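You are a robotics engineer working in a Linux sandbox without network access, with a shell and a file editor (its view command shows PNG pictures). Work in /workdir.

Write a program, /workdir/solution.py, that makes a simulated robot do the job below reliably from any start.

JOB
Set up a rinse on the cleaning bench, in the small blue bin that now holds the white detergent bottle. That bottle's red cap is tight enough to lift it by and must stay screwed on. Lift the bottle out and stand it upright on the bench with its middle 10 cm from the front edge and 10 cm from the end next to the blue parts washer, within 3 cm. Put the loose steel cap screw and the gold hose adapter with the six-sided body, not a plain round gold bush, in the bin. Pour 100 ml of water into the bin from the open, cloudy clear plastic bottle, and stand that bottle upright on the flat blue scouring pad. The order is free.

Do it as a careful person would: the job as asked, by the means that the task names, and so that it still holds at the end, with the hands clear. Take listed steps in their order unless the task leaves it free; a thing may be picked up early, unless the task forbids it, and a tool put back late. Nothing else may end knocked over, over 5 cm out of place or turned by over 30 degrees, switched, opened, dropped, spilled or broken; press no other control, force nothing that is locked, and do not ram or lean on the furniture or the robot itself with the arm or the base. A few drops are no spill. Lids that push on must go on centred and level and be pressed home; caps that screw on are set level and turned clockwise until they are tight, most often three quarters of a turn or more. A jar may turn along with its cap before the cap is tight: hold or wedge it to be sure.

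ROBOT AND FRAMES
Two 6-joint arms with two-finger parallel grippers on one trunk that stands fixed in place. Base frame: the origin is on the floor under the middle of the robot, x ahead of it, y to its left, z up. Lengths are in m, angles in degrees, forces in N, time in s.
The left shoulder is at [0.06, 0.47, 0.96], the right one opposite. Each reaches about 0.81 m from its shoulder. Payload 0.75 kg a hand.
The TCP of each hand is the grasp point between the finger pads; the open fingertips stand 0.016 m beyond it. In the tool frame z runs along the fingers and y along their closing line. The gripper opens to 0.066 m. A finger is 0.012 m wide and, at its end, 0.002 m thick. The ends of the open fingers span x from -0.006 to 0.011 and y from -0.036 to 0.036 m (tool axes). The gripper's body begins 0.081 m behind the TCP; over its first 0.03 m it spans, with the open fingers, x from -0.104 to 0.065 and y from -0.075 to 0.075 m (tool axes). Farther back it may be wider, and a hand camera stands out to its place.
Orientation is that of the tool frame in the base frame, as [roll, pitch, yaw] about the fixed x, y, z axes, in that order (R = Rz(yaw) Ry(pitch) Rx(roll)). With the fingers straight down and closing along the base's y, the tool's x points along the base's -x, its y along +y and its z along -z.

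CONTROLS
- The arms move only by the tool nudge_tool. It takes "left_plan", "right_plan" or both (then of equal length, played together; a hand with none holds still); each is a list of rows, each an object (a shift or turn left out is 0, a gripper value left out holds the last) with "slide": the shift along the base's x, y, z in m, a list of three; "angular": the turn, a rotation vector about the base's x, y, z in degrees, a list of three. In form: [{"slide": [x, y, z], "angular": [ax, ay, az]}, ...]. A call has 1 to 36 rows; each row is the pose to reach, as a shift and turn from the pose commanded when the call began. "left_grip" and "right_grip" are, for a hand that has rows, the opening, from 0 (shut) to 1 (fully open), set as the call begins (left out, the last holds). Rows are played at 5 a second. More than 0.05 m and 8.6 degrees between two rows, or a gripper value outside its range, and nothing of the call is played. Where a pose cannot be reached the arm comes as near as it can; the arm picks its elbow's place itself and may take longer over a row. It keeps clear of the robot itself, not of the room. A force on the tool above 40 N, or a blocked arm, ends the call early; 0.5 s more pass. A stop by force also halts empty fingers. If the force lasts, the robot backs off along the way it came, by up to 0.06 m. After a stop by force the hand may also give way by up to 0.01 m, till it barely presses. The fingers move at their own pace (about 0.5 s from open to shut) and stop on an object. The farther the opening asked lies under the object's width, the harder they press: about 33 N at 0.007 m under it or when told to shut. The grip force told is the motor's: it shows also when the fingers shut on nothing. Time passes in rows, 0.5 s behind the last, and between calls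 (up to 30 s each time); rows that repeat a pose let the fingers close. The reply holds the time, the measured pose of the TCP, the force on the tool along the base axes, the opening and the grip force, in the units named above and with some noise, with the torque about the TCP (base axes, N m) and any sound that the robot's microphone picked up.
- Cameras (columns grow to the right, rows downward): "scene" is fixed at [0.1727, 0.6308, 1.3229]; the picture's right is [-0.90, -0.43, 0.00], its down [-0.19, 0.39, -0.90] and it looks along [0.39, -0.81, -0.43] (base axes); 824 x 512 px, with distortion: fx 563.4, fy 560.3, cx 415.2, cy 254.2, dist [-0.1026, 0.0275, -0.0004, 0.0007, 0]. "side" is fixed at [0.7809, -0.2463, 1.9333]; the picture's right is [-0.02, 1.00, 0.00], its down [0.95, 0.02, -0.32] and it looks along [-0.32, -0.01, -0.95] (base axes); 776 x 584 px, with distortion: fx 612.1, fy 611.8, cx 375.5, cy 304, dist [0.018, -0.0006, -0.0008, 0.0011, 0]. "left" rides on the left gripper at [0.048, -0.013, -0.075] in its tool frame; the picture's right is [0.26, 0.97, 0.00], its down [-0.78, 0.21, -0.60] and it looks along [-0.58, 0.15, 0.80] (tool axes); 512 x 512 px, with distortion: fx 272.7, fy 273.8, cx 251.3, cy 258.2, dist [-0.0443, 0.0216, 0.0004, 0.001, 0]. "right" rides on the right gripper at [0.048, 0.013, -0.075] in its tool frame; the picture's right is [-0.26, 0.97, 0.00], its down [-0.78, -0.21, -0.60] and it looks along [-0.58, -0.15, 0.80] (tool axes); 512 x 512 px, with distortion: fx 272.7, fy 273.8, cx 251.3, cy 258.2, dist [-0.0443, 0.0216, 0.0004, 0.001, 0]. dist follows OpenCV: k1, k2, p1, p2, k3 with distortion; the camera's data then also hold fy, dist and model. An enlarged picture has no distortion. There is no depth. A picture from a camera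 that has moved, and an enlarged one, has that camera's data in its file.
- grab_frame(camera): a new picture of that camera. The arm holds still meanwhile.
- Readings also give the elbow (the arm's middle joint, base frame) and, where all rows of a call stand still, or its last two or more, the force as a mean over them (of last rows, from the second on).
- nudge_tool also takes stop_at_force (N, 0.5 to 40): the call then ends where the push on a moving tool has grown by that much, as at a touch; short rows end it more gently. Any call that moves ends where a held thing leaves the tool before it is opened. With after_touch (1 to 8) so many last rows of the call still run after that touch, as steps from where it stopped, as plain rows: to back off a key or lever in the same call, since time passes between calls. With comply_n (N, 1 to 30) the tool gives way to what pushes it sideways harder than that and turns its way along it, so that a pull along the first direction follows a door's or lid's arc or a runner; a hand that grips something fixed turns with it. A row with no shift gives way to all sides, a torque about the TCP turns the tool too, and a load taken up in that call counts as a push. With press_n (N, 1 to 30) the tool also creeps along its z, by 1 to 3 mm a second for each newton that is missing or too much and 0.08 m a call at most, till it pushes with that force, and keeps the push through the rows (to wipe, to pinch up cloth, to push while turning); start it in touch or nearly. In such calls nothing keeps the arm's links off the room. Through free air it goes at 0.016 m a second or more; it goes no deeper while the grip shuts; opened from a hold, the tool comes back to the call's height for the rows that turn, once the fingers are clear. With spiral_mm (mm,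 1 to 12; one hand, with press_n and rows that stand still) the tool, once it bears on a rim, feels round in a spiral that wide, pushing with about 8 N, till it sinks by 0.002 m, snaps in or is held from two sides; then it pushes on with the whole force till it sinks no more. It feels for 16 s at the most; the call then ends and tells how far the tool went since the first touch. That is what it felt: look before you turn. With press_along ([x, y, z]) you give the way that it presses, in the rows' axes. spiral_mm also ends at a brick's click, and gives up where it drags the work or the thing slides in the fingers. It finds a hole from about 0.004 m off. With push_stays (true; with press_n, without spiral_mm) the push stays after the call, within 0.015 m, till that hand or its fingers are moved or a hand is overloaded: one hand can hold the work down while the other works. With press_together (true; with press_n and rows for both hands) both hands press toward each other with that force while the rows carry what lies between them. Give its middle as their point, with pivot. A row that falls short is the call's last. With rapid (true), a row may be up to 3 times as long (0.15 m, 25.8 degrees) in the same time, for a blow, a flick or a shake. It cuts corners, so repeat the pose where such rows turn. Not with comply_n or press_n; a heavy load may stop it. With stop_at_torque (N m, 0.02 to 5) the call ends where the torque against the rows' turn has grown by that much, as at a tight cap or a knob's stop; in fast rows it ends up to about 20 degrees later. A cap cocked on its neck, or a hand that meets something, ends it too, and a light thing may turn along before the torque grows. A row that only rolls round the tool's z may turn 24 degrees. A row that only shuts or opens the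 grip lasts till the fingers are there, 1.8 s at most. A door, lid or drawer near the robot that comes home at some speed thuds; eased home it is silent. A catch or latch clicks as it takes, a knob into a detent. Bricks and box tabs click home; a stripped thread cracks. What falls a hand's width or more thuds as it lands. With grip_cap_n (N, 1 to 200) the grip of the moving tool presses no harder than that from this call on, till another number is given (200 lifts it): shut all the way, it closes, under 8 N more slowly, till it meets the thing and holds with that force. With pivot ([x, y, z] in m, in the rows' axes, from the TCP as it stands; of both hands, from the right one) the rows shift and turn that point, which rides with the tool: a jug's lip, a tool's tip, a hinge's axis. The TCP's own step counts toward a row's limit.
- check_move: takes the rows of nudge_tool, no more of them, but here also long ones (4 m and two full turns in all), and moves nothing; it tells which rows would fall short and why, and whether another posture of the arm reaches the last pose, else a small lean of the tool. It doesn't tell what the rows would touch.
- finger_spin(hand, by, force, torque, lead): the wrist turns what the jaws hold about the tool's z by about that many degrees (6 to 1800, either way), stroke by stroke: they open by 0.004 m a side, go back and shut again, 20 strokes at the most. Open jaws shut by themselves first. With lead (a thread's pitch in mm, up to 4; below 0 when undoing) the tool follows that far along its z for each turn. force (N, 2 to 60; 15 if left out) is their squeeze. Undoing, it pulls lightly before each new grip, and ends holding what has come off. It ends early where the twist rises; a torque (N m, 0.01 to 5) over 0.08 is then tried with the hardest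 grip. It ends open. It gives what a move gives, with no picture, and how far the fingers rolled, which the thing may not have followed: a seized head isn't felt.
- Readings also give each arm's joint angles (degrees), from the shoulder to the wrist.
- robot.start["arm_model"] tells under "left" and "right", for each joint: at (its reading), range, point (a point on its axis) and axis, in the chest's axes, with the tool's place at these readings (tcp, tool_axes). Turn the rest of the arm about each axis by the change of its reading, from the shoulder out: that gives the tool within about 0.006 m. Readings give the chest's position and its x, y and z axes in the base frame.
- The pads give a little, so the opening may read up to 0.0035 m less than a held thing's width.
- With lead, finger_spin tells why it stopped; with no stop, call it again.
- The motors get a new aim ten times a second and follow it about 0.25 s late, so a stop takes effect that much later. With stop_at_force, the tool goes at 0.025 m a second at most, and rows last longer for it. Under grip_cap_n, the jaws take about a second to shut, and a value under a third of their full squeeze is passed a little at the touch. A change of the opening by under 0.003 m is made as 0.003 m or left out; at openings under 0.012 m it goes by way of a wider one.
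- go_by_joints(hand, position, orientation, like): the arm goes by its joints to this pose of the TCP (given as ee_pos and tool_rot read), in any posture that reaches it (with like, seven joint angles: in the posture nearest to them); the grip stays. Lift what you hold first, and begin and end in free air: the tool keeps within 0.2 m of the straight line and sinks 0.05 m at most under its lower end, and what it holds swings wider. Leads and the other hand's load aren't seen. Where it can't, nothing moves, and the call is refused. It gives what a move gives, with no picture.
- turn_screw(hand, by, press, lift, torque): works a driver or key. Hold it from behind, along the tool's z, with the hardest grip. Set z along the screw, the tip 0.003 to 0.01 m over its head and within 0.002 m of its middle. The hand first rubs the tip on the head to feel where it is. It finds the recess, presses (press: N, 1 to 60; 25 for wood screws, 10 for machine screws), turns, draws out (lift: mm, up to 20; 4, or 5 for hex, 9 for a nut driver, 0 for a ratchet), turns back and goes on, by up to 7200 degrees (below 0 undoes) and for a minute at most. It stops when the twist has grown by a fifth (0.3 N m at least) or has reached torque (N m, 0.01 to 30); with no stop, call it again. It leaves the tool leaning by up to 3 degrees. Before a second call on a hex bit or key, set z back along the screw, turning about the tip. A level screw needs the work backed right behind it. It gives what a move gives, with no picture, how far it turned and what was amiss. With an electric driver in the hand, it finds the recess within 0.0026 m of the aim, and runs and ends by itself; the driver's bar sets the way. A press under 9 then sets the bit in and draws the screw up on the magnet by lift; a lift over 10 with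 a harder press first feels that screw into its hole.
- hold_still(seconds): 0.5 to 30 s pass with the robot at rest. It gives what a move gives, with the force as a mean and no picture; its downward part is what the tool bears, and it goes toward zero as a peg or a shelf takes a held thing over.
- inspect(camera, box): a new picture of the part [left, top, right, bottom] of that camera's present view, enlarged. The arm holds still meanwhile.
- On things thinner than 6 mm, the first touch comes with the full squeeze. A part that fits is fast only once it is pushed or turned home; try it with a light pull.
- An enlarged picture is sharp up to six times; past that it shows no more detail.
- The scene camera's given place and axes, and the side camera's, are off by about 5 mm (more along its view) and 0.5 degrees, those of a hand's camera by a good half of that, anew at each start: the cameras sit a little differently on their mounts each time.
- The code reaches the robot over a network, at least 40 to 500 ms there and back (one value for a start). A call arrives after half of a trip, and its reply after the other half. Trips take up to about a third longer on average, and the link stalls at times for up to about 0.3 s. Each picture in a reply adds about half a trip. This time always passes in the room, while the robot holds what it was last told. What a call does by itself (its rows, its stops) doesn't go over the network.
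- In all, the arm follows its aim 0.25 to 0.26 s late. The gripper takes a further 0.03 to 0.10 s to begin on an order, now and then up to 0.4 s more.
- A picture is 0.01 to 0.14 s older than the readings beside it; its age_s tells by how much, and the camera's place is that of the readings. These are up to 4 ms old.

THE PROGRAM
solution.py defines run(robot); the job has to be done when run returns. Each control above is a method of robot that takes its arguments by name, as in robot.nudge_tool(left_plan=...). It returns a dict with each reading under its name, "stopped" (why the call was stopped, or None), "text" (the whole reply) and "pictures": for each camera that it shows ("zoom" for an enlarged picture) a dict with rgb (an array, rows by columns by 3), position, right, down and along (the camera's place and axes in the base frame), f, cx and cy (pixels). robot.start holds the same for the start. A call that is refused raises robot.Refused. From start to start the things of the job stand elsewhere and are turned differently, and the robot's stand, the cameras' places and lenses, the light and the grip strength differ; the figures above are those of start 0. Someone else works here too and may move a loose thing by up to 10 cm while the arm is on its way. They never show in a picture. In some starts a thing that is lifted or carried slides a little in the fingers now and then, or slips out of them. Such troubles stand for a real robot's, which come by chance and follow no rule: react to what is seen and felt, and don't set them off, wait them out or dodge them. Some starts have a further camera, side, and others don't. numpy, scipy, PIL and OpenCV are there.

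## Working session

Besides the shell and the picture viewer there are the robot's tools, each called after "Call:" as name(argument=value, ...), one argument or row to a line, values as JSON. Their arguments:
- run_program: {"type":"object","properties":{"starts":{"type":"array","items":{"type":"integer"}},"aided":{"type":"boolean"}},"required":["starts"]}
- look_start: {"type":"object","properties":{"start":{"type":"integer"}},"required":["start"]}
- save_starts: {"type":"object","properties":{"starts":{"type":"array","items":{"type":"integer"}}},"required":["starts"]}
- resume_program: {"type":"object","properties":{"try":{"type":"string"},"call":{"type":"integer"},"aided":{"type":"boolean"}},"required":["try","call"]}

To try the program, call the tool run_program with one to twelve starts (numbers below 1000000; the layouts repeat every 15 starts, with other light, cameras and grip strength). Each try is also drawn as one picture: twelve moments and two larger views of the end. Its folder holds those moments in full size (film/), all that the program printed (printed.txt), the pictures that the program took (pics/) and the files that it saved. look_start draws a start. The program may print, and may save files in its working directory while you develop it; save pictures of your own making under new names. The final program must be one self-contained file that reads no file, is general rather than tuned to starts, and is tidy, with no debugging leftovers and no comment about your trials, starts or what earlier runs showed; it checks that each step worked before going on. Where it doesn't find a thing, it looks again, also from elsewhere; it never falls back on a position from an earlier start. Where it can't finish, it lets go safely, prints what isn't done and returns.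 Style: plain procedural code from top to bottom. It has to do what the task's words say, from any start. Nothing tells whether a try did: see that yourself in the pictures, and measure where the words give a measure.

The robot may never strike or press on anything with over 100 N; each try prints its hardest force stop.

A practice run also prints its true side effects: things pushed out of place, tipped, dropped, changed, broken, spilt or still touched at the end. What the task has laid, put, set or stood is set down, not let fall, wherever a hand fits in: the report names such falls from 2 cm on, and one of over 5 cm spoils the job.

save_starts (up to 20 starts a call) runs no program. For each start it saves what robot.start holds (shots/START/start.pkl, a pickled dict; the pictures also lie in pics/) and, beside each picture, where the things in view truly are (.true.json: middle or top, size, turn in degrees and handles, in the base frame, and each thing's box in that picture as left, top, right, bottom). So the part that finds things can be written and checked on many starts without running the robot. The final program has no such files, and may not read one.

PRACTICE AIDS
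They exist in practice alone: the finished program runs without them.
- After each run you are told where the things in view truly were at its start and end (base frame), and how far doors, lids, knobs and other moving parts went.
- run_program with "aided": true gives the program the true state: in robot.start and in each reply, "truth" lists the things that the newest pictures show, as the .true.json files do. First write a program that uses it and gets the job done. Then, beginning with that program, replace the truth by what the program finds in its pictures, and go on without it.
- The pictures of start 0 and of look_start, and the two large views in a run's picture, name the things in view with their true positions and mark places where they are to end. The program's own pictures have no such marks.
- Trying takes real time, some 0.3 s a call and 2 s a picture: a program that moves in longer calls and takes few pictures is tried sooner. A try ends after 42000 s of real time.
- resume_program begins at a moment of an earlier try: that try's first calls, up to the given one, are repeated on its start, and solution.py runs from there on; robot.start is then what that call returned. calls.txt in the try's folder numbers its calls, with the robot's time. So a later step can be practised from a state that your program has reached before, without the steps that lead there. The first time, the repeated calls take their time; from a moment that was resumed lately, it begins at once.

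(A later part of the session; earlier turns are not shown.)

```bash
cd /workdir && ls && wc -l src/* dev/*.py && cat dev/build.sh && ls runs | tail -5
```

```text
dev
old
pics
runs
shots
solution.py
src
start0
    10 src/10_head.py
    81 src/20_shapes.py
   337 src/30_vision.py
   124 src/35_find.py
    78 src/40_arm.py
   123 src/45_room.py
   123 src/50_move.py
    92 src/55_look.py
   201 src/60_handle.py
    67 src/70_steps.py
   163 src/75_water.py
    36 src/90_run.py
    56 dev/common.py
    10 dev/crop.py
    28 dev/exp1.py
    23 dev/exp2.py
    36 dev/explib.py
    62 dev/hook.py
    64 dev/lib0.py
    14 dev/meas.py
    12 dev/mont.py
    19 dev/offl.py
    50 dev/shapefit.py
    10 dev/show.py
     2 dev/sub.py
    12 dev/summ.py
    17 dev/t_ben.py
     8 dev/t_crop.py
    22 dev/t_ev.py
    13 dev/t_fing.py
    36 dev/t_fing2.py
    42 dev/t_fing3.py
    15 dev/t_flow.py
     8 dev/t_fm.py
    12 dev/t_hand0.py
    24 dev/t_hand1.py
    30 dev/t_hand2.py
    16 dev/t_lag.py
    13 dev/t_lay.py
    15 dev/t_map.py
     8 dev/t_model.py
    17 dev/t_obst.py
    10 dev/t_own.py
    19 dev/t_own2.py
    10 dev/t_piv.py
    15 dev/t_pour.py
    16 dev/t_prof.py
    16 dev/t_rect.py
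    35 dev/t_sag.py
    22 dev/t_sag2.py
     9 dev/t_scene.py
    26 dev/t_screw.py
    32 dev/t_screw2.py
    14 dev/t_search.py
    21 dev/t_shape.py
    31 dev/t_shape2.py
    12 dev/t_unw.py
     3 dev/tr.py
    17 dev/v.py
    51 dev/vis0.py
    12 dev/wraps.py
    45 dev/x_water.py
  2545 total
#!/bin/bash
# build.sh [extra files]: development build with the logging hook
cd /workdir; cat src/[0-9]*.py "$@" dev/hook.py > solution.py; python -m py_compile solution.py && wc -l solution.py; rm -rf __pycache__
013_start3
014_start3
015_start3
016_start0
017_start0
```

```bash
cd /workdir && cat src/10_head.py src/20_shapes.py src/30_vision.py
```

```text
import itertools

import cv2
import numpy as np
from scipy.spatial.transform import Rotation

UP = np.array([0.0, 0.0, 1.0])
BENCH, SLAB, BIN_FLOOR, PAD_TOP = 0.82, 0.03, 0.003, 0.009
OPEN = 0.066
FAR = 20.0


# ------------------------------------------------------------------ shapes

def turn(vector):
    return Rotation.from_rotvec(vector).as_matrix()


def yawed(degrees):
    return turn(UP * np.radians(degrees))


def heading(axes):
    return np.degrees(np.arctan2(axes[1, 0], axes[0, 0]))


def unit(vector):
    return vector / (np.linalg.norm(vector, axis=-1, keepdims=True) + 1e-12)


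def ring(radius, z, sides=32):
    a = np.arange(sides) * 2 * np.pi / sides
    return np.c_[radius * np.cos(a), radius * np.sin(a), np.full(sides, z)]


def lathe(*profile, sides=32):
    return np.vstack([ring(radius, z, sides) for radius, z in profile])


def lying(points, height):
    return points[:, [2, 0, 1]] + UP * height


def oblong(length, width, corner, *heights):
    a = (np.arange(24) + 0.5) * np.pi / 12
    x = np.sign(np.cos(a)) * (length / 2 - corner) + corner * np.cos(a)
    y = np.sign(np.sin(a)) * (width / 2 - corner) + corner * np.sin(a)
    return np.vstack([np.c_[x, y, np.full(24, z)] for z in heights])


def finger(side, opening, back):
    """One finger in the tool frame, from its tip to so far behind the tip."""
    return np.array([[x, side * (opening / 2 + y), 0.0163 - depth] for depth in (0.0, back)
                     for x in (-0.0013 - 0.36 * depth, 0.0088 + 0.245 * depth) for y in (-0.0005, 0.001 + 0.3 * depth)])


# A tint weighs the colour channels so that the inside of an outline exceeds the outside.
RED, BLUE, GOLD = (1.0, -0.5, -0.5), (-1.0, 0.0, 1.0), (1.0, 0.0, -1.0)
BLACK, PALE, BRIGHT = (-0.3, -0.3, -0.3), (0.4, 0.1, 0.0), (1.5, 1.5, 1.5)

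# Each thing, from the middle of its foot: convex solids with their tints, further visible
# rings, the turn in degrees after which it looks the same (0 for round things), and the radius
# that it covers on the bench at the least.
SHAPES = {
    "detergent": dict(
        solids=[(lathe((0.0205, 0.1905), (0.0205, 0.204), (0.0188, 0.206)), RED),
                (lathe((0.0168, 0.174), (0.0168, 0.1905)), None),
                (lathe((0.032, 0.0), (0.036, 0.005), (0.036, 0.136), (0.0168, 0.174)), None)],
        rings=[], period=0, radius=0.036),
    "water bottle": dict(
        solids=[(lathe((0.036, 0.0), (0.04, 0.007), (0.04, 0.1085), (0.0277, 0.131)), None),
                (lathe((0.0277, 0.131), (0.0277, 0.142)), None)],
        rings=[ring(0.0272, 0.142), ring(0.0277, 0.131)], period=0, radius=0.04),
    "bin": dict(
        solids=[(np.vstack([oblong(0.17, 0.125, 0.013, 0.046, 0.0575), oblong(0.1665, 0.1215, 0.013, 0.06)]), BLUE),
                (np.vstack([oblong(0.152, 0.107, 0.012, 0.046), oblong(0.133, 0.088, 0.012, 0.0)]), BLUE)],
        rings=[], period=180, radius=0.05),
    "pad": dict(solids=[(oblong(0.15, 0.1, 0.006, 0.001, 0.008), BLUE)], rings=[], period=180, radius=0.045),
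    "adapter": dict(
        solids=[(lathe((0.0155, 0.0), (0.0155, 0.0103), sides=6), GOLD),
                (lathe((0.0098, 0.0103), (0.0098, 0.0295), (0.0062, 0.0375), sides=16), GOLD)],
        rings=[], period=60, radius=0.013),
    "screw": dict(
        solids=[(lying(lathe((0.0088, -0.023), (0.0088, -0.011), sides=16), 0.009), BRIGHT),
                (lying(lathe((0.0058, -0.011), (0.0055, 0.022), sides=16), 0.008), BRIGHT)],
        rings=[], period=360, radius=0.008),
    "bench": dict(solids=[], rings=[], period=0),
    "fingers": dict(solids=[(finger(side, OPEN, 0.03), BLACK) for side in (1, -1)], rings=[], period=0),
}
BOTTLES = ("detergent", "water bottle")
TOGETHER = [{"bin", "detergent"}, {"pad", "water bottle"}]


# ------------------------------------------------------------------ pictures

def view_of(picture):
    """A picture with its camera's data, ready for measuring."""
    return dict(rgb=picture["rgb"], log=np.log(picture["rgb"].astype(np.float32) + 12), blurs={},
                position=np.array(picture["position"], float),
                axes=np.c_[picture["right"], picture["down"], picture["along"]],
                focal=np.array([picture["f"], picture.get("fy", picture["f"])]),
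                centre=np.array([picture["cx"], picture["cy"]]),
                dist=picture.get("dist", np.zeros(5)),
                size=np.array(picture["rgb"].shape[1::-1]))


def fixed_view(picture):
    """A view from the scene camera; what is black in it counts as hidden by the robot."""
    view = view_of(picture)
    smooth = cv2.blur(view["rgb"], (3, 3)).astype(np.float32)
    high, low = smooth.max(2), smooth.min(2)
    black = (high < 0.42 * np.percentile(high, 80)) & (high - low < 0.3 * high + 6)
    black = cv2.morphologyEx(black.astype(np.uint8), cv2.MORPH_OPEN, np.ones((5, 5), np.uint8))
    return dict(view, camera="scene", free=FAR * (1 - cv2.dilate(black, np.ones((9, 9), np.uint8)).astype(np.float32)),
                twists=loose(view["position"], view["axes"]), slots=SLOTS["scene"])


def hand_view(picture, hand, tool, joints, angles, opening):
    """A view from a hand's camera, which errs with the arm's joints and with its mount."""
    view = view_of(picture)
    free = np.full(view["rgb"].shape[:2], FAR, np.float32)
    for side in (1, -1):
        paint(view, free, finger(side, opening, 0.06) @ tool[1].T + tool[0], 0.0, 0.036)
    return dict(view, camera=hand, free=free, angles=np.delete(angles, 2), twists=np.vstack([joints, loose(view["position"], tool[1])]),
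                slots=np.r_[SLOTS[hand + " arm"], SLOTS[hand + " camera"]])


def paint(view, image, points, value, margin):
    """Fill the convex outline of the points, grown by the margin (radians)."""
    hull = cv2.convexHull(np.clip(project(view, points), -9000, 9000).astype(np.int32))
    cv2.fillConvexPoly(image, hull, value)
    cv2.polylines(image, [hull], True, value, int(2 * margin * view["focal"][0]) + 1)


def distance(view, thing):
    return float(np.linalg.norm((thing["foot"] - view["position"])[:2]))


def furnished(view, things):
    """The view, knowing how far each pixel is free of these things."""
    free = np.full_like(view["free"], FAR)
    for thing in sorted(things, key=lambda thing: -distance(view, thing)):
        for hull in hulls(view, thing):
            if ((hull - view["position"]) @ view["axes"][:, 2] > 0).any():
                paint(view, free, hull, FAR / 2 if thing["kind"] == "pad" else distance(view, thing), 0.008)
    return dict(view, free=np.minimum(free, view["free"]))


def project(view, points):
    local = (points - view["position"]) @ view["axes"]
    xy = np.clip(local[..., :2] / np.maximum(local[..., 2:], 1e-3), -3, 3)
    x, y = xy[..., 0], xy[..., 1]
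    k1, k2, p1, p2 = view["dist"][:4]
    r = x * x + y * y
    scale = 1 + k1 * r + k2 * r * r
    bent = np.stack([x * scale + 2 * p1 * x * y + p2 * (r + 2 * x * x),
                     y * scale + p1 * (r + 2 * y * y) + 2 * p2 * x * y], -1)
    return view["centre"] + view["focal"] * bent


def sample(image, pixels):
    flat = pixels.astype(np.float32).reshape(-1, pixels.shape[-2], 2)
    values = cv2.remap(image, flat, None, cv2.INTER_LINEAR, borderMode=cv2.BORDER_REPLICATE)
    return values.reshape(pixels.shape[:-1] + image.shape[2:])


def blurred(view, sigma):
    if sigma not in view["blurs"]:
        view["blurs"][sigma] = cv2.GaussianBlur(view["log"], (0, 0), sigma)
    return view["blurs"][sigma]


def visible(view, thing, pixels):
    """At which pixels nothing hides the thing; whatever is flat needs the bare bench."""
    need = {"screw": FAR - 1, "bench": FAR - 1, "pad": FAR / 4}.get(thing["kind"], distance(view, thing) + 0.02)
    return (sample(view["free"], pixels) > need) & (pixels > 3).all(-1) & (pixels < view["size"] - 4).all(-1)


def placed(thing, points):
    return points @ thing["axes"].T + thing["foot"]


def hulls(view, thing):
    """For each solid of a thing, the corners of its silhouette, in space."""
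    result = []
    for points, _ in SHAPES[thing["kind"]]["solids"]:
        points = placed(thing, points)
        rays = unit(points - view["position"])
        ahead = unit(rays.mean(0))
        right = unit(np.cross([0.3, 0.5, 0.8], ahead))
        flat = rays @ np.c_[right, np.cross(ahead, right)] / np.maximum(rays @ ahead, 0.02)[:, None]
        result.append(points[cv2.convexHull((1000 * flat).astype(np.float32), returnPoints=False)[:, 0]])
    return result


def within(view, hull, points, margin):
    """Which points appear inside a silhouette that is grown by the margin (pixels)."""
    rays = hull - view["position"]
    outward = unit(np.cross(np.roll(rays, -1, 0), rays))
    return (unit(points - view["position"]) @ outward.T).max(-1) < margin / view["focal"][0]


def contours(view, thing):
    """The lines in space at which a thing may show an edge, with their tints."""
    if thing["kind"] == "bench":
        eye = (view["position"] - thing["foot"]) @ thing["axes"]
        run = np.linspace(0.01, 0.5, 25)[:, None]
        return [(placed(thing, run * [0, -1, 0] - UP * SLAB * (eye[0] < 0)), None),
                (placed(thing, run * [1, 0, 0] - UP * SLAB * (eye[1] > 0)), PALE)]
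    shape = SHAPES[thing["kind"]]
    loops = [(hull, tint) for hull, (_, tint) in zip(hulls(view, thing), shape["solids"])]
    loops += [(placed(thing, points), None) for points in shape["rings"]]
    return [(np.vstack([points, points[:1]]), tint) for points, tint in loops]


def outline(view, thing, piece):
    """The edges that a thing shows, cut into short pieces: five points each, their normals, and the tints."""
    lines = contours(view, thing)
    own = [points[:-1] for points, _ in lines[:len(SHAPES[thing["kind"]]["solids"])]]
    pieces = []
    for index, (points, tint) in enumerate(lines):
        pixels = 700 * points if thing["kind"] == "bench" else np.clip(project(view, points), -view["size"], 2 * view["size"])
        run = np.r_[0, np.cumsum(np.linalg.norm(np.diff(pixels, axis=0), axis=1) + 1e-6)]
        count = int(np.clip(run[-1] / piece, 6, 160))
        at = (np.arange(count * 5) + 0.5) * run[-1] / (count * 5)
        side = np.searchsorted(run, at) - 1
        along = points[side + 1] - points[side]
        spots = points[side] + ((at - run[side]) / (run[side + 1] - run[side]))[:, None] * along
        tangent = unit(project(view, spots + 1e-4 * unit(along)) - project(view, spots))
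        normals = np.c_[tangent[:, 1], -tangent[:, 0]].reshape(count, 5, 2)
        spots = spots.reshape(count, 5, 3)
        keep = np.ones(count, bool)
        if thing["kind"] == "fingers":
            keep &= (spots[:, 2] - thing["foot"]) @ thing["axes"][:, 2] > -0.005
        for other, hull in enumerate(own):
            if index < len(own) and other != index and (tint is None or lines[other][1] is not None):
                keep &= ~within(view, hull, spots[:, 2], 0.3)
        pieces.append((spots[keep], normals[keep], np.tile(tint or (0.0, 0.0, 0.0), (keep.sum(), 1))))
    return [np.concatenate(part) for part in zip(*pieces)]


def strength(step, tints):
    """How clearly colour steps across an outline (inside less outside) mark an edge; 1 is just visible."""
    tinted = np.maximum((step * tints).sum(-1), 0) / 0.06
    plain = np.sqrt((step * step).sum(-1)) / 0.02
    return np.where(tints.any(-1), tinted, plain)


def span(view, thing):
    """The side, in pixels, of a square as large as the thing appears."""
    pixels = project(view, np.vstack([points for points, _ in contours(view, thing)]))
    pixels = np.clip(pixels, -view["size"], 2 * view["size"]).astype(np.float32)
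    return np.sqrt(cv2.contourArea(cv2.convexHull(pixels))) + 1


def blur_for(view, thing):
    return float(2 ** np.clip(np.round(np.log2(span(view, thing) / 40)), 0, 1 if thing["kind"] == "bench" else 3))


def rate(view, thing, shifts, sigma):
    """The evidence for the thing, shifted by each of the shifts: up to 1, and 0 where it is hidden."""
    points, normals, tints = outline(view, thing, np.clip(span(view, thing) / 7, 3.0, 25.0))
    pixels, normals = project(view, points[:, 2] + shifts[:, None]), normals[:, 2]
    seen = visible(view, thing, pixels)
    if thing["kind"] == "screw":
        return np.where(seen, shadow_line(view, thing, pixels, normals), 0).mean(1)
    image, normal, tangent = blurred(view, sigma), normals * sigma, normals[:, ::-1] * [-sigma, sigma]
    across = strength(sample(image, pixels - normal) - sample(image, pixels + normal), tints)
    along = sample(image, pixels - tangent) - sample(image, pixels + tangent)
    along = np.maximum(strength(along, tints), strength(-along, tints))
    weight = np.where((tints == RED).all(1), 3.0, 1.0)
    return np.where(seen, across ** 2 / (across ** 2 + 6 * along ** 2 + 1.5) - 0.25, 0) @ weight / weight.sum() / 0.75


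def shadow_line(view, thing, pixels, normals):
    """Steel is as grey as the bench: it shows by a dark line round it, with even grey on both sides."""
    millimetre = view["focal"][0] / np.linalg.norm(thing["foot"] - view["position"]) / 1000
    image = blurred(view, float(2 ** np.clip(np.round(np.log2(1.2 * millimetre)), 0, 3)))
    inside, line, outside = [sample(image, pixels + normals * millimetre * offset) for offset in (-5, 0.5, 12)]
    depth = np.minimum(inside.mean(-1), outside.mean(-1)) - line.mean(-1)
    grey = np.median(outside, 1, keepdims=True)
    tinge = inside - grey - (inside - grey).mean(-1, keepdims=True)
    return np.clip(depth / (0.04 + np.abs(outside - grey).mean(-1) + 0.5 * np.abs(tinge).sum(-1)), -0.5, 1)


def nearest_edges(view, pixels, normals, tints, reach):
    """For each piece of an outline, how far outward its edge lies and how clear that edge is."""
    offsets = np.arange(-reach - 2, reach + 3)
    values = sample(blurred(view, 0.8 if reach < 8 else 1.6), pixels[:, :, None] + offsets[:, None] * normals[:, :, None]).mean(1)
    profile = strength(values[:, :-2] - values[:, 2:], tints[:, None])
    before, peak, after = profile[:, :-2], profile[:, 1:-1], profile[:, 2:]
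    offsets = offsets[2:-2]
    clear = peak ** 2 / (peak ** 2 + 0.6) * ((peak >= before) & (peak > after))
    best = (clear * np.sqrt(peak) * np.exp(-(offsets / reach) ** 2)).argmax(1)[:, None]
    before, peak, after, clear = [np.take_along_axis(a, best, 1)[:, 0] for a in (before, peak, after, clear)]
    return offsets[best[:, 0]] + np.clip(0.5 * (before - after) / (before - 2 * peak + after - 1e-9), -0.5, 0.5), clear


# ------------------------------------------------------------------ the map
#
# The map is one Kalman filter over the errors of both arms' joints, the cameras' mounts and the
# poses of the things, six numbers each. A twist is a point, an axis to turn about and a slide.

DOUBTS = {"left arm": np.radians([1.0, 1.0, 1.2, 2.5, 2.0, 3.0]), "right arm": np.radians([1.0, 1.0, 1.2, 2.5, 2.0, 3.0]),
          "left camera": np.r_[[0.002] * 3, np.radians([0.3] * 3)], "right camera": np.r_[[0.002] * 3, np.radians([0.3] * 3)],
          "scene": np.r_[0.005, 0.005, 0.01, np.radians([0.5] * 3)]}
SLOTS = {name: np.arange(6) + 6 * index for index, name in enumerate(list(DOUBTS) + list(SHAPES))}


def empty_map():
    doubts = np.concatenate(list(DOUBTS.values()) + [np.zeros(6 * len(SHAPES))])
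    return dict(errors=np.zeros(len(doubts)), spread=np.diag(doubts ** 2), things={}, angles={})


def suppose(world, kind, foot, axes, doubt, lever=np.zeros(3)):
    """The map with a thing put into it afresh.

    The doubt is sideways and upward (m), tilt and turn (degrees); it holds at the lever's end from the foot.
    """
    spread, slots = world["spread"].copy(), SLOTS[kind]
    root = np.diag(np.r_[doubt[0], doubt[0], doubt[1], np.radians([doubt[2], doubt[2], doubt[3]])])
    root[:3, 3:] = np.cross(lever, root[3:, 3:]).T
    spread[slots] = spread[:, slots] = 0
    spread[np.ix_(slots, slots)] = root @ root.T
    thing = dict(kind=kind, foot=np.array(foot, float), axes=axes, support=0.0, seen=0.0)
    return dict(world, spread=spread, things={**world["things"], kind: thing})


def hitched(world, kind, twists, slots):
    """The map in which a thing errs along with the joints that carry it."""
    link = np.eye(len(world["errors"]))
    link[np.ix_(SLOTS[kind], slots)] = np.c_[np.cross(twists[:, 1], world["things"][kind]["foot"] - twists[:, 0]), twists[:, 1]].T
    return dict(world, spread=link @ world["spread"] @ link.T)


def forget(world, kind):
    return dict(world, things={name: thing for name, thing in world["things"].items() if name != kind})


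def others(world, kind):
    return [thing for name, thing in world["things"].items() if name != kind and kind != "fingers"]


def loose(point, axes):
    """The twists of a body that may slide along these axes and turn about them."""
    return np.array([[point, 0 * axis, axis] for axis in axes.T] + [[point, axis, 0 * axis] for axis in axes.T])


def twisted(point, axes, twists, amounts):
    for (centre, axis, slide), amount in zip(twists[::-1], amounts[::-1]):
        swing = turn(axis * amount)
        point, axes = centre + swing @ (point - centre) + slide * amount, swing @ axes
    return point, axes


def corrected(world, view):
    position, axes = twisted(view["position"], view["axes"], view["twists"], world["errors"][view["slots"]])
    return dict(view, position=position, axes=axes)


def motion(view, thing, points):
    """How points of a thing move against the camera with each number of the map."""
    result = np.zeros((len(points), 3, 6 * len(SLOTS)))
    for sign, slots, twists in ((-1, view["slots"], view["twists"]), (1, SLOTS[thing["kind"]], loose(thing["foot"], np.eye(3)))):
        result[:, :, slots] = sign * (np.cross(twists[:, 1], points[:, None] - twists[:, 0]) + twists[:, 2]).transpose(0, 2, 1)
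    return result


def advanced(world, change):
    things = {kind: dict(thing, foot=thing["foot"] + change[SLOTS[kind][:3]], axes=turn(change[SLOTS[kind][3:]]) @ thing["axes"])
              for kind, thing in world["things"].items()}
    return dict(world, errors=world["errors"] + change, things=things)


def fit(world, view, kinds, reach, start=None):
    """The map after pulling these things onto the edges that lie within reach (pixels) in the view.

    start is a first guess of the change. A thing's "seen" becomes the share of its outline that is in
    the open, its "support" the number of pieces that lie on an edge, and the map's "merit" rates the fit.
    """
    values, vectors = np.linalg.eigh(world["spread"])
    root = (vectors * np.sqrt(np.maximum(values, 0)))[:, values > 1e-12]
    state = np.zeros(root.shape[1]) if start is None else np.linalg.lstsq(root, start, rcond=None)[0]
    reaches = [reach] + [r for r in (24, 12, 6) if r < reach] + [4, 3, 3]
    for stage, reach in enumerate(reaches, 1):
        result = advanced(world, root @ state)
        now = corrected(result, view)
        if stage in (1, len(reaches) - 2):
            scenes = {kind: furnished(now, others(result, kind)) for kind in kinds}
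        rows, misses, weights = [np.zeros((0, len(state)))], [np.zeros(0)], [np.zeros(0)]
        for kind in kinds:
            thing = result["things"][kind]
            thing.update(seen=0.0, support=0.0)
            points, normals, tints = outline(now, thing, np.clip(span(now, thing) / 12, 4, 14))
            pixels = project(now, points)
            seen = visible(scenes[kind], thing, pixels).all(1)
            if seen.sum() < 4:
                continue
            points, normals, tints, pixels = points[seen], normals[seen], tints[seen], pixels[seen]
            miss, clear = nearest_edges(now, pixels, normals, tints, int(reach))
            thing.update(seen=seen.mean(), support=float(np.sum(clear * np.exp(-(miss / 1.6) ** 2))))
            slope = np.stack([((project(now, points[:, 2] + 1e-4 * axis) - pixels[:, 2]) * normals[:, 2]).sum(1) / 1e-4
                              for axis in np.eye(3)], 1)
            rows.append(np.einsum("na,nas->ns", slope, motion(now, thing, points[:, 2])) @ root)
            misses.append(miss)
            weights.append(clear)
        rows, misses, weights = np.vstack(rows), np.concatenate(misses), np.concatenate(weights)
        step = np.zeros(len(state))
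        for scale in np.maximum(reach / np.array([1, 2, 3, 4, 4]), 1.2):
            weight = weights / (1 + ((rows @ step - misses) / scale) ** 2) ** 2 / max(1.0, reach / 4) ** 2
            firmness = rows.T @ (rows * weight[:, None]) + np.eye(len(state))
            step = np.linalg.solve(firmness, rows.T @ (weight * misses) - state)
        if stage == len(reaches):
            merit = sum(result["things"][kind]["support"] for kind in kinds) - state @ state / 2
            return dict(result, spread=root @ np.linalg.solve(firmness, root.T), merit=merit)
        state = state + step


def next_view(world, view):
    """The map as it holds for a new picture: a joint's error changes as it turns, and no thing is known quite exactly."""
    play, camera = np.zeros(len(world["errors"])), view["camera"]
    if "angles" in view:
        turned = np.abs(view["angles"] - world["angles"].get(camera, view["angles"]))
        play[SLOTS[camera + " arm"]] = np.radians(0.1 + 0.009 * turned)
        world = dict(world, angles={**world["angles"], camera: view["angles"]})
    for kind in world["things"]:
        play[SLOTS[kind][:2]] = 0.0003
    return dict(world, spread=world["spread"] + np.diag(play ** 2))
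```

```bash
cd /workdir && cat src/35_find.py src/40_arm.py src/45_room.py
```

```text
# ------------------------------------------------------------------ finding things

# The evidence that a thing in full view gives at the least.
PROOF = {"detergent": 0.28, "water bottle": 0.18, "bin": 0.35, "pad": 0.48, "adapter": 0.3, "screw": 0.08, "bench": 0.2}
COLOURED = ("detergent", "bin", "adapter", "pad")


def grid(low, high, step):
    counts = np.maximum(np.ceil((np.array(high) - low) / step), 1).astype(int)
    axes = [a + (np.arange(n) + 0.5) * (b - a) / n for a, b, n in zip(low, high, counts)]
    return np.stack(np.meshgrid(*axes, indexing="ij"), -1).reshape(-1, len(axes))


def faces(view, point):
    return (point - view["position"]) @ view["axes"][:, 2] > 0.03 and np.abs(project(view, point) / view["size"] - 0.5).max() < 0.8


def evidence(world, view, kind):
    """How much the picture speaks for the thing where the map has it."""
    camera = furnished(corrected(world, view), others(world, kind))
    return float(rate(camera, world["things"][kind], np.zeros((1, 3)), 1.0)[0])


def search(world, views, kind, low, high, height):
    """Look for a thing that stands at a height within a rectangle. Returns the map with the best find, and the summed evidence."""
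    period = SHAPES[kind]["period"]
    apart = [thing for thing in others(world, kind) if "bench" not in (kind, thing["kind"]) and {kind, thing["kind"]} not in TOGETHER]
    cameras = [furnished(corrected(world, view), others(world, kind)) for view in views]
    tiles = grid(low, high, 0.09)
    half = tiles[0] - low
    trials = []
    for tile, yaw in itertools.product(tiles, np.arange(0, period or 1, 10 if period == 180 else 20)):
        thing = dict(kind=kind, foot=np.r_[tile, height], axes=yawed(yaw))
        facing = [(view, blur_for(view, thing)) for view in cameras if kind == "bench" or faces(view, thing["foot"] + 0.02 * UP)]
        if not facing:
            continue
        step = np.mean([1.6 * blur * np.linalg.norm(thing["foot"] - view["position"]) / view["focal"][0] for view, blur in facing])
        shifts = grid(np.r_[-half, 0], np.r_[half, 0], max(step, 0.0025))
        scores = sum(rate(view, thing, shifts, blur) for view, blur in facing)
        for other in apart:
            gap = np.linalg.norm((thing["foot"] + shifts - other["foot"])[:, :2], axis=1)
            scores[gap < SHAPES[kind]["radius"] + SHAPES[other["kind"]]["radius"]] = -1
        trials.append((scores.max(), thing["foot"] + shifts[scores.argmax()], thing["axes"]))
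    finds, tried = [(world, 0.0)], []
    for _, foot, axes in sorted(trials, key=lambda trial: -trial[0]):
        if len(tried) < 5 and sum(np.linalg.norm(foot - earlier) < 0.012 for earlier in tried) < 2:
            tried.append(foot)
            trial, score = suppose(world, kind, foot, axes, [0.03, 0.0005, 0.1, 10 if period else 1]), 0.0
            for view in views:
                trial = fit(next_view(trial, view), view, list(trial["things"]), max(4 * blur_for(view, trial["things"][kind]), 6))
                score += evidence(trial, view, kind)
            finds.append((trial, score))
    return max(finds, key=lambda find: find[1])


def first_guesses(world, view):
    """Changes of the map that spread a large, ill-known thing over where it may appear, and their spacing in pixels."""
    now, shown = corrected(world, view), []
    for thing in world["things"].values():
        points = outline(now, thing, 12)[0][:, 2]
        points = points[visible(now, thing, project(now, points)[None])[0]]
        if len(points) > 2 and thing["kind"] != "bench":
            middle = points.mean(0)
            slope = (project(now, middle + 1e-4 * np.eye(3)) - project(now, middle)).T / 1e-4 @ motion(now, thing, middle[None])[0]
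            shown.append((len(points) * np.trace(slope @ world["spread"] @ slope.T), slope))
    if not shown:
        return [None], 8
    slope = max(shown, key=lambda item: item[0])[1]
    doubt = slope @ world["spread"] @ slope.T
    step = max(8.0, 0.8 * np.sqrt(np.linalg.eigvalsh(doubt)[-1]))
    offsets = step * np.array(list(itertools.product(range(-3, 4), repeat=2)))
    pulls = offsets @ np.linalg.inv(doubt)
    return pulls[(pulls * offsets).sum(1) < 7] @ slope @ world["spread"], step


def track(world, view, sure=()):
    """The map after a new picture, the things that it confirms, and those that it should show but does not."""
    world, kinds, missed = next_view(world, view), list(world["things"]), []
    starts, step = first_guesses(world, view)
    while True:
        trial = max((fit(world, view, kinds, 1.2 * step, start) for start in starts), key=lambda trial: trial["merit"])
        seen = {kind: trial["things"][kind]["seen"] for kind in kinds}
        doubtful = [kind for kind in kinds if seen[kind] > 0 and kind not in sure and evidence(trial, view, kind) < PROOF[kind] * seen[kind]]
        if not doubtful:
            return trial, [kind for kind in kinds if trial["things"][kind]["support"] > 5], missed
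        kinds = [kind for kind in kinds if kind not in doubtful]
        missed += [kind for kind in doubtful if seen[kind] > 0.4]


def fit_mount(world, view, tool, pictures):
    """Find how a hand's camera sits, from its open fingers; the brightest of several pictures shows them best."""
    view = dict(view, log=np.log(np.max(pictures, 0).astype(np.float32) + 12), blurs={}, free=np.full_like(view["free"], FAR),
                twists=view["twists"][6:], slots=view["slots"][6:])
    trial = fit(suppose(world, "fingers", *tool, [0, 0, 0, 0]), view, ["fingers"], 24)
    return forget(trial, "fingers") if trial["things"]["fingers"]["support"] > 10 else world


def zone(world, kind):
    """The rectangle in which a thing can be at the start, and the height of its foot."""
    things, height = world["things"], BENCH + BIN_FLOOR * (kind == "detergent")
    if kind == "bench":
        return np.array([0.2, 0.08]), np.array([0.44, 0.42]), height
    if kind == "bin" and "detergent" in things and len(things) == 1:
        return things["detergent"]["foot"][:2] - 0.045, things["detergent"]["foot"][:2] + 0.045, height
    if "bench" in things:
        return things["bench"]["foot"][:2] + [0.0, -0.47], things["bench"]["foot"][:2] + [0.5, 0.0], height
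    return np.array([0.26, -0.28]), np.array([0.8, 0.35]), height


def build_map(world, views, stowed):
    """Find the coloured things picture by picture, which corrects the cameras, then the faint ones in all at once."""
    for view in views:
        world = track(world, view)[0]
        for kind in COLOURED:
            if kind not in world["things"] and kind not in stowed:
                trial, score = search(world, [view], kind, *zone(world, kind))
                world = trial if score > 0.5 else world
    for kind in ("bench", "detergent", "bin", "pad", "adapter", "water bottle", "screw"):
        if kind not in world["things"] and kind not in stowed:
            trial, score = search(world, views, kind, *zone(world, kind))
            world = trial if score > 0.9 else world
    return world


# ------------------------------------------------------------------ arm geometry

SHOULDER = {"left": np.array([0.06, 0.47, 0.96]), "right": np.array([0.06, -0.47, 0.96])}
OTHER = {"left": "right", "right": "left"}
UPPER_ARM, FOREARM, HAND, ELBOW_OFFSET = 0.3059, 0.30, 0.20, 11.31


def aim(yaw, pitch, roll=0.0):
    """Tool axes for fingers that point to the yaw and so many degrees below level."""
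    return Rotation.from_euler("ZYZ", [yaw, 90 + pitch, roll], degrees=True).as_matrix()


def bearing(hand, point):
    away = np.asarray(point)[..., :2] - SHOULDER[hand][:2]
    return np.degrees(np.arctan2(away[..., 1], away[..., 0]))


def level(yaw):
    return yawed(yaw)[:, 0]


def forearms(hand, wrists):
    """For each place of the wrist, the elbow, the forearm's axes and the angles of the joints up to the elbow."""
    arm = wrists - SHOULDER[hand]
    length = np.clip(np.linalg.norm(arm, axis=1), 0.05, UPPER_ARM + FOREARM - 1e-4)
    azimuth = np.arctan2(arm[:, 1], arm[:, 0])
    rise = np.arctan2(arm[:, 2], np.hypot(arm[:, 0], arm[:, 1]))
    upper = rise + np.arccos((length ** 2 + UPPER_ARM ** 2 - FOREARM ** 2) / (2 * length * UPPER_ARM))
    lower = rise - np.arccos((length ** 2 + FOREARM ** 2 - UPPER_ARM ** 2) / (2 * length * FOREARM))
    elbows = SHOULDER[hand] + UPPER_ARM * np.c_[np.cos(upper) * np.cos(azimuth), np.cos(upper) * np.sin(azimuth), np.sin(upper)]
    lean = np.pi / 2 - upper - np.radians(ELBOW_OFFSET)
    frames = Rotation.from_euler("ZY", np.c_[azimuth, np.pi / 2 - lower]).as_matrix()
    return elbows, frames, np.c_[azimuth, lean, 0 * lean, np.pi / 2 - lower - lean]


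def postures(hand, points, axes):
    """Elbows, wrists and joint angles for tool poses; the left arm's angles are counted like the right one's."""
    wrists = points - HAND * axes[:, :, 2]
    elbows, frames, joints = forearms(hand, wrists)
    local = frames.transpose(0, 2, 1) @ axes
    twist, roll = np.arctan2(local[:, 1, 2], local[:, 0, 2]), np.arctan2(local[:, 2, 1], -local[:, 2, 0])
    return elbows, wrists, np.degrees(np.c_[joints, twist, np.arccos(np.clip(local[:, 2, 2], -1, 1)), roll])


def unwound(hand, poses, steps):
    """The poses with further ones between them, at which the wrist's joints turn evenly."""
    _, wrists, joints = postures(hand, np.array([point for point, _ in poses]), np.array([axes for _, axes in poses]))
    shares = np.linspace(0, len(poses) - 1, (len(poses) - 1) * steps + 1)
    blend = np.array([np.interp(shares, np.arange(len(poses)), column) for column in np.c_[wrists, joints[:, 4:]].T]).T
    axes = forearms(hand, blend[:, :3])[1] @ Rotation.from_euler("ZYZ", blend[:, 3:], degrees=True).as_matrix()
    return list(zip(blend[:, :3] + HAND * axes[:, :, 2], axes))


def trace(hand, poses, stride, sweep):
    """Tool poses along straight lines through the poses, at most a stride (m) and a sweep (degrees) apart."""
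    points, axes = [poses[0][0][None]], [poses[0][1][None]]
    for (start, start_axes), (end, end_axes) in zip(poses, poses[1:]):
        first, last = yawed(-bearing(hand, start)) @ start_axes, yawed(-bearing(hand, end)) @ end_axes
        change = Rotation.from_matrix(last @ first.T).as_rotvec()
        angle = np.degrees(np.linalg.norm(change)) + abs(bearing(hand, end) - bearing(hand, start))
        count = int(np.ceil(max(np.linalg.norm(end - start) / stride, angle / sweep, 1)))
        share = np.arange(1, count + 1)[:, None] / count
        points.append(start + share * (end - start))
        axes.append(turn(np.radians(bearing(hand, points[-1]))[:, None] * UP) @ turn(share * change) @ first)
    return np.vstack(points), np.vstack(axes)


def joint_twists(model, angles):
    """The axes of an arm's six joints at these angles."""
    chain = np.array([[np.add(point, UP * 0.96), axis, np.zeros(3)] for point, axis in zip(model["point"], model["axis"])])
    amounts = np.radians(np.subtract(angles, model["at"]))
    twists = []
    for index in (0, 1, 3, 4, 5, 6):
        point, axis = twisted(chain[index, 0], chain[index, 1], chain[:index], amounts[:index])
        twists.append([point, axis, np.zeros(3)])
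    return np.array(twists)


# ------------------------------------------------------------------ room for the arms

def block(low, high, origin, axes=np.eye(3), rounding=0.0):
    """An upright obstacle: middle, turn, half sizes and the radius of its upright edges."""
    low, high = np.array(low, float), np.array(high, float)
    return np.r_[origin + axes @ (low + high) / 2, np.radians(heading(axes)), (high - low) / 2, rounding]


def post(origin, radius, bottom, top):
    return block([0, 0, bottom], [0, 0, top], origin, rounding=radius)


def blocks(thing):
    """The obstacles that a thing makes; with the bench come the bath and its bowl, the oven and the washer."""
    foot, axes = thing["foot"], thing["axes"]
    if thing["kind"] == "bench":
        return [block([0.05, -0.76, 0], [0.34, -0.45, 0.118], foot, axes), post(placed(thing, np.array([0.207, -0.6, 0])), 0.118, 0, 0.182),
                block([0.15, -1.3, 0], [0.65, -0.85, 0.43], foot, axes), block([-0.03, 0.13, -0.5], [0.8, 0.9, 0.14], foot, axes)]
    if thing["kind"] == "bin":
        return [block(np.multiply(low, [side, side, 1]), np.multiply(high, [side, side, 1]), foot, axes) for side in (1, -1)
                for low, high in (([0.07, -0.0625, 0], [0.085, 0.0625, 0.06]), ([-0.085, 0.048, 0], [0.085, 0.0625, 0.06]))]
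    posts = {"detergent": [(0.036, 0.152), (0.023, 0.206)], "water bottle": [(0.04, 0.122), (0.029, 0.142)],
             "adapter": [(0.015, 0.038)], "screw": [(0.018, 0.018)], "pad": []}[thing["kind"]]
    return [post(foot, radius, 0, top) for radius, top in posts]


FINGER_BALLS, ARM_BALLS = 16, 37


def hand_balls(hand, opening):
    """The hand as balls in the tool frame (x, y, z, radius), the fingers first."""
    fingers = [[0.004 + flare * back, side * (opening / 2 + 0.001 + 0.15 * back), 0.012 - back, 0.005 + 0.17 * back] for side in (1, -1)
               for back, flare in [(0.0, 0.0), (0.012, -0.06)] + list(itertools.product((0.028, 0.046, 0.064), (-0.2, 0.1)))]
    rail = [[x, y, -0.097, 0.02] for x in (-0.016, 0.016) for y in (-0.057, -0.028, 0.0, 0.028, 0.057)]
    mounts = [[0.048, 0.013 if hand == "right" else -0.013, -0.082, 0.021], [-0.08, 0, -0.105, 0.034], [-0.05, 0, -0.135, 0.025]]
    return np.array(fingers + rail + mounts + [[0, 0, z, 0.043] for z in (-0.13, -0.165, -0.2)])


def load_balls(kind):
    """A held thing as balls in its own frame."""
    if kind in ("adapter", "screw"):
        return np.array([[0, 0, 0.012, 0.018]])
    radius = SHAPES[kind]["radius"]
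    sole = np.c_[ring(radius - 0.012, 0.012, 8), np.full(8, 0.012)]
    return np.vstack([sole, [[0, 0, z, radius] for z in np.linspace(0.04, 0.135 if kind == "detergent" else 0.1, 4)]])


def arm_balls(job, hand, points, axes, opening):
    """Middles and radii of the balls that make the hand, the forearm and, last, the load, for each tool pose."""
    elbows, wrists, _ = postures(hand, points, axes)
    local = hand_balls(hand, opening)
    middles = [points[:, None] + local[:, :3] @ axes.transpose(0, 2, 1),
               wrists[:, None] + np.linspace(0.2, 1, 5)[:, None] * (elbows - wrists)[:, None]]
    radii = [local[:, 3], np.full(5, 0.04)]
    if hand in job["held"]:
        load = job["held"][hand]
        local = load_balls(load["kind"])
        middles.append(points[:, None] + placed(load, local[:, :3]) @ axes.transpose(0, 2, 1))
        radii.append(local[:, 3])
    return np.concatenate(middles, 1), np.concatenate(radii)


def present_balls(job, hand):
    point, axes = tool(job, hand)
    middles, radii = arm_balls(job, hand, point[None], axes[None], job["opening"][hand])
    return middles[0], radii


def obstacles(job, hand, ignore):
    ignore = list(ignore) + [load["kind"] for load in job["held"].values()]
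    found = [item for kind, thing in job["map"]["things"].items() if kind not in ignore for item in blocks(thing)]
    middles, radii = present_balls(job, OTHER[hand])
    return found + [post(middle, radius + 0.01, -radius, radius) for middle, radius in zip(middles, radii) if radius > 0.0125]


def gaps(points, barriers):
    """How far each point is from the nearest obstacle; negative inside one."""
    nearest = np.full(points.shape[:-1], FAR)
    for x, y, z, yaw, half_x, half_y, half_z, rounding in barriers:
        local = np.abs((points - [x, y, z]) @ turn(UP * yaw)) - np.abs([half_x, half_y, half_z])
        aside = np.hypot(np.maximum(local[..., 0], 0), np.maximum(local[..., 1], 0)) + np.minimum(local[..., :2].max(-1), 0) - rounding
        gap = np.hypot(np.maximum(aside, 0), np.maximum(local[..., 2], 0)) + np.minimum(np.maximum(aside, local[..., 2]), 0)
        nearest = np.minimum(nearest, gap)
    return nearest


def margins(job, hand, points, axes, ignore=(), opening=None):
    """For each tool pose, the room (m) to the nearest obstacle or to the arm's own limits."""
    middles, radii = arm_balls(job, hand, points, axes, opening or job["opening"][hand])
    over = (middles[..., 2] - radii)[:, FINGER_BALLS:ARM_BALLS].min(1) - BENCH
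    room = np.minimum(over, (gaps(middles, obstacles(job, hand, ignore)) - radii).min(1))
    _, wrists, joints = postures(hand, points, axes)
    limits = np.min([joints[:, 5] - 8, 116 - joints[:, 5], 170 - np.abs(joints[:, 3:]).max(1), 68 - joints[:, 1]], 0)
    return np.min([room, 0.003 * limits, 0.7 * (0.602 - np.linalg.norm(wrists - SHOULDER[hand], axis=1))], 0)


def rate_paths(job, hand, paths, ignore=(), opening=None):
    """For each list of tool poses, the least room along it and a cost that grows with tightness and length."""
    traced = [trace(hand, path, 0.02, 8) if len(path) > 1 else (path[0][0][None], path[0][1][None]) for path in paths]
    room = margins(job, hand, np.vstack([points for points, _ in traced]), np.vstack([axes for _, axes in traced]), ignore, opening)
    parts = np.split(room, np.cumsum([len(points) for points, _ in traced])[:-1])
    return np.array([part.min() for part in parts]), np.array([(0.25 + np.maximum(1 - part / 0.035, 0) ** 2 * 4).sum() for part in parts])


def route(job, hand, start, goal, ignore=()):
    """Tool poses that lead to the goal with the most room, and the least room on that way. Bottles stay upright."""
    steady = hand in job["held"] and job["held"][hand]["kind"] in BOTTLES
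    points, axes = trace(hand, [start, goal], FAR, 2)
    middle = (points[len(points) // 2], axes[len(points) // 2]) if steady else unwound(hand, [start, goal], 2)[1]
    paths = [[start, goal]]
    for height in max(start[0][2], goal[0][2]) + np.array([0.0, 0.04, 0.08, 0.13, 0.19]):
        over_start, over_goal = [(np.r_[point[:2], height], turned) for point, turned in (start, goal)]
        paths += [[start, over_start, over_goal, goal], [start, over_start, goal], [start, over_goal, goal]]
        for shift in grid([-0.2, -0.2], [0.2, 0.2], 0.08):
            via = np.r_[middle[0][:2] + shift, height]
            paths.append([start, (via, yawed(bearing(hand, via) - bearing(hand, middle[0])) @ middle[1]), goal])
    if not steady:
        paths = [unwound(hand, path, 3) for path in paths]
    room, cost = rate_paths(job, hand, paths, ignore)
    best = np.argmin(cost - 1000 * np.minimum(room, 0.008))
    return paths[best][1:], room[best]
```

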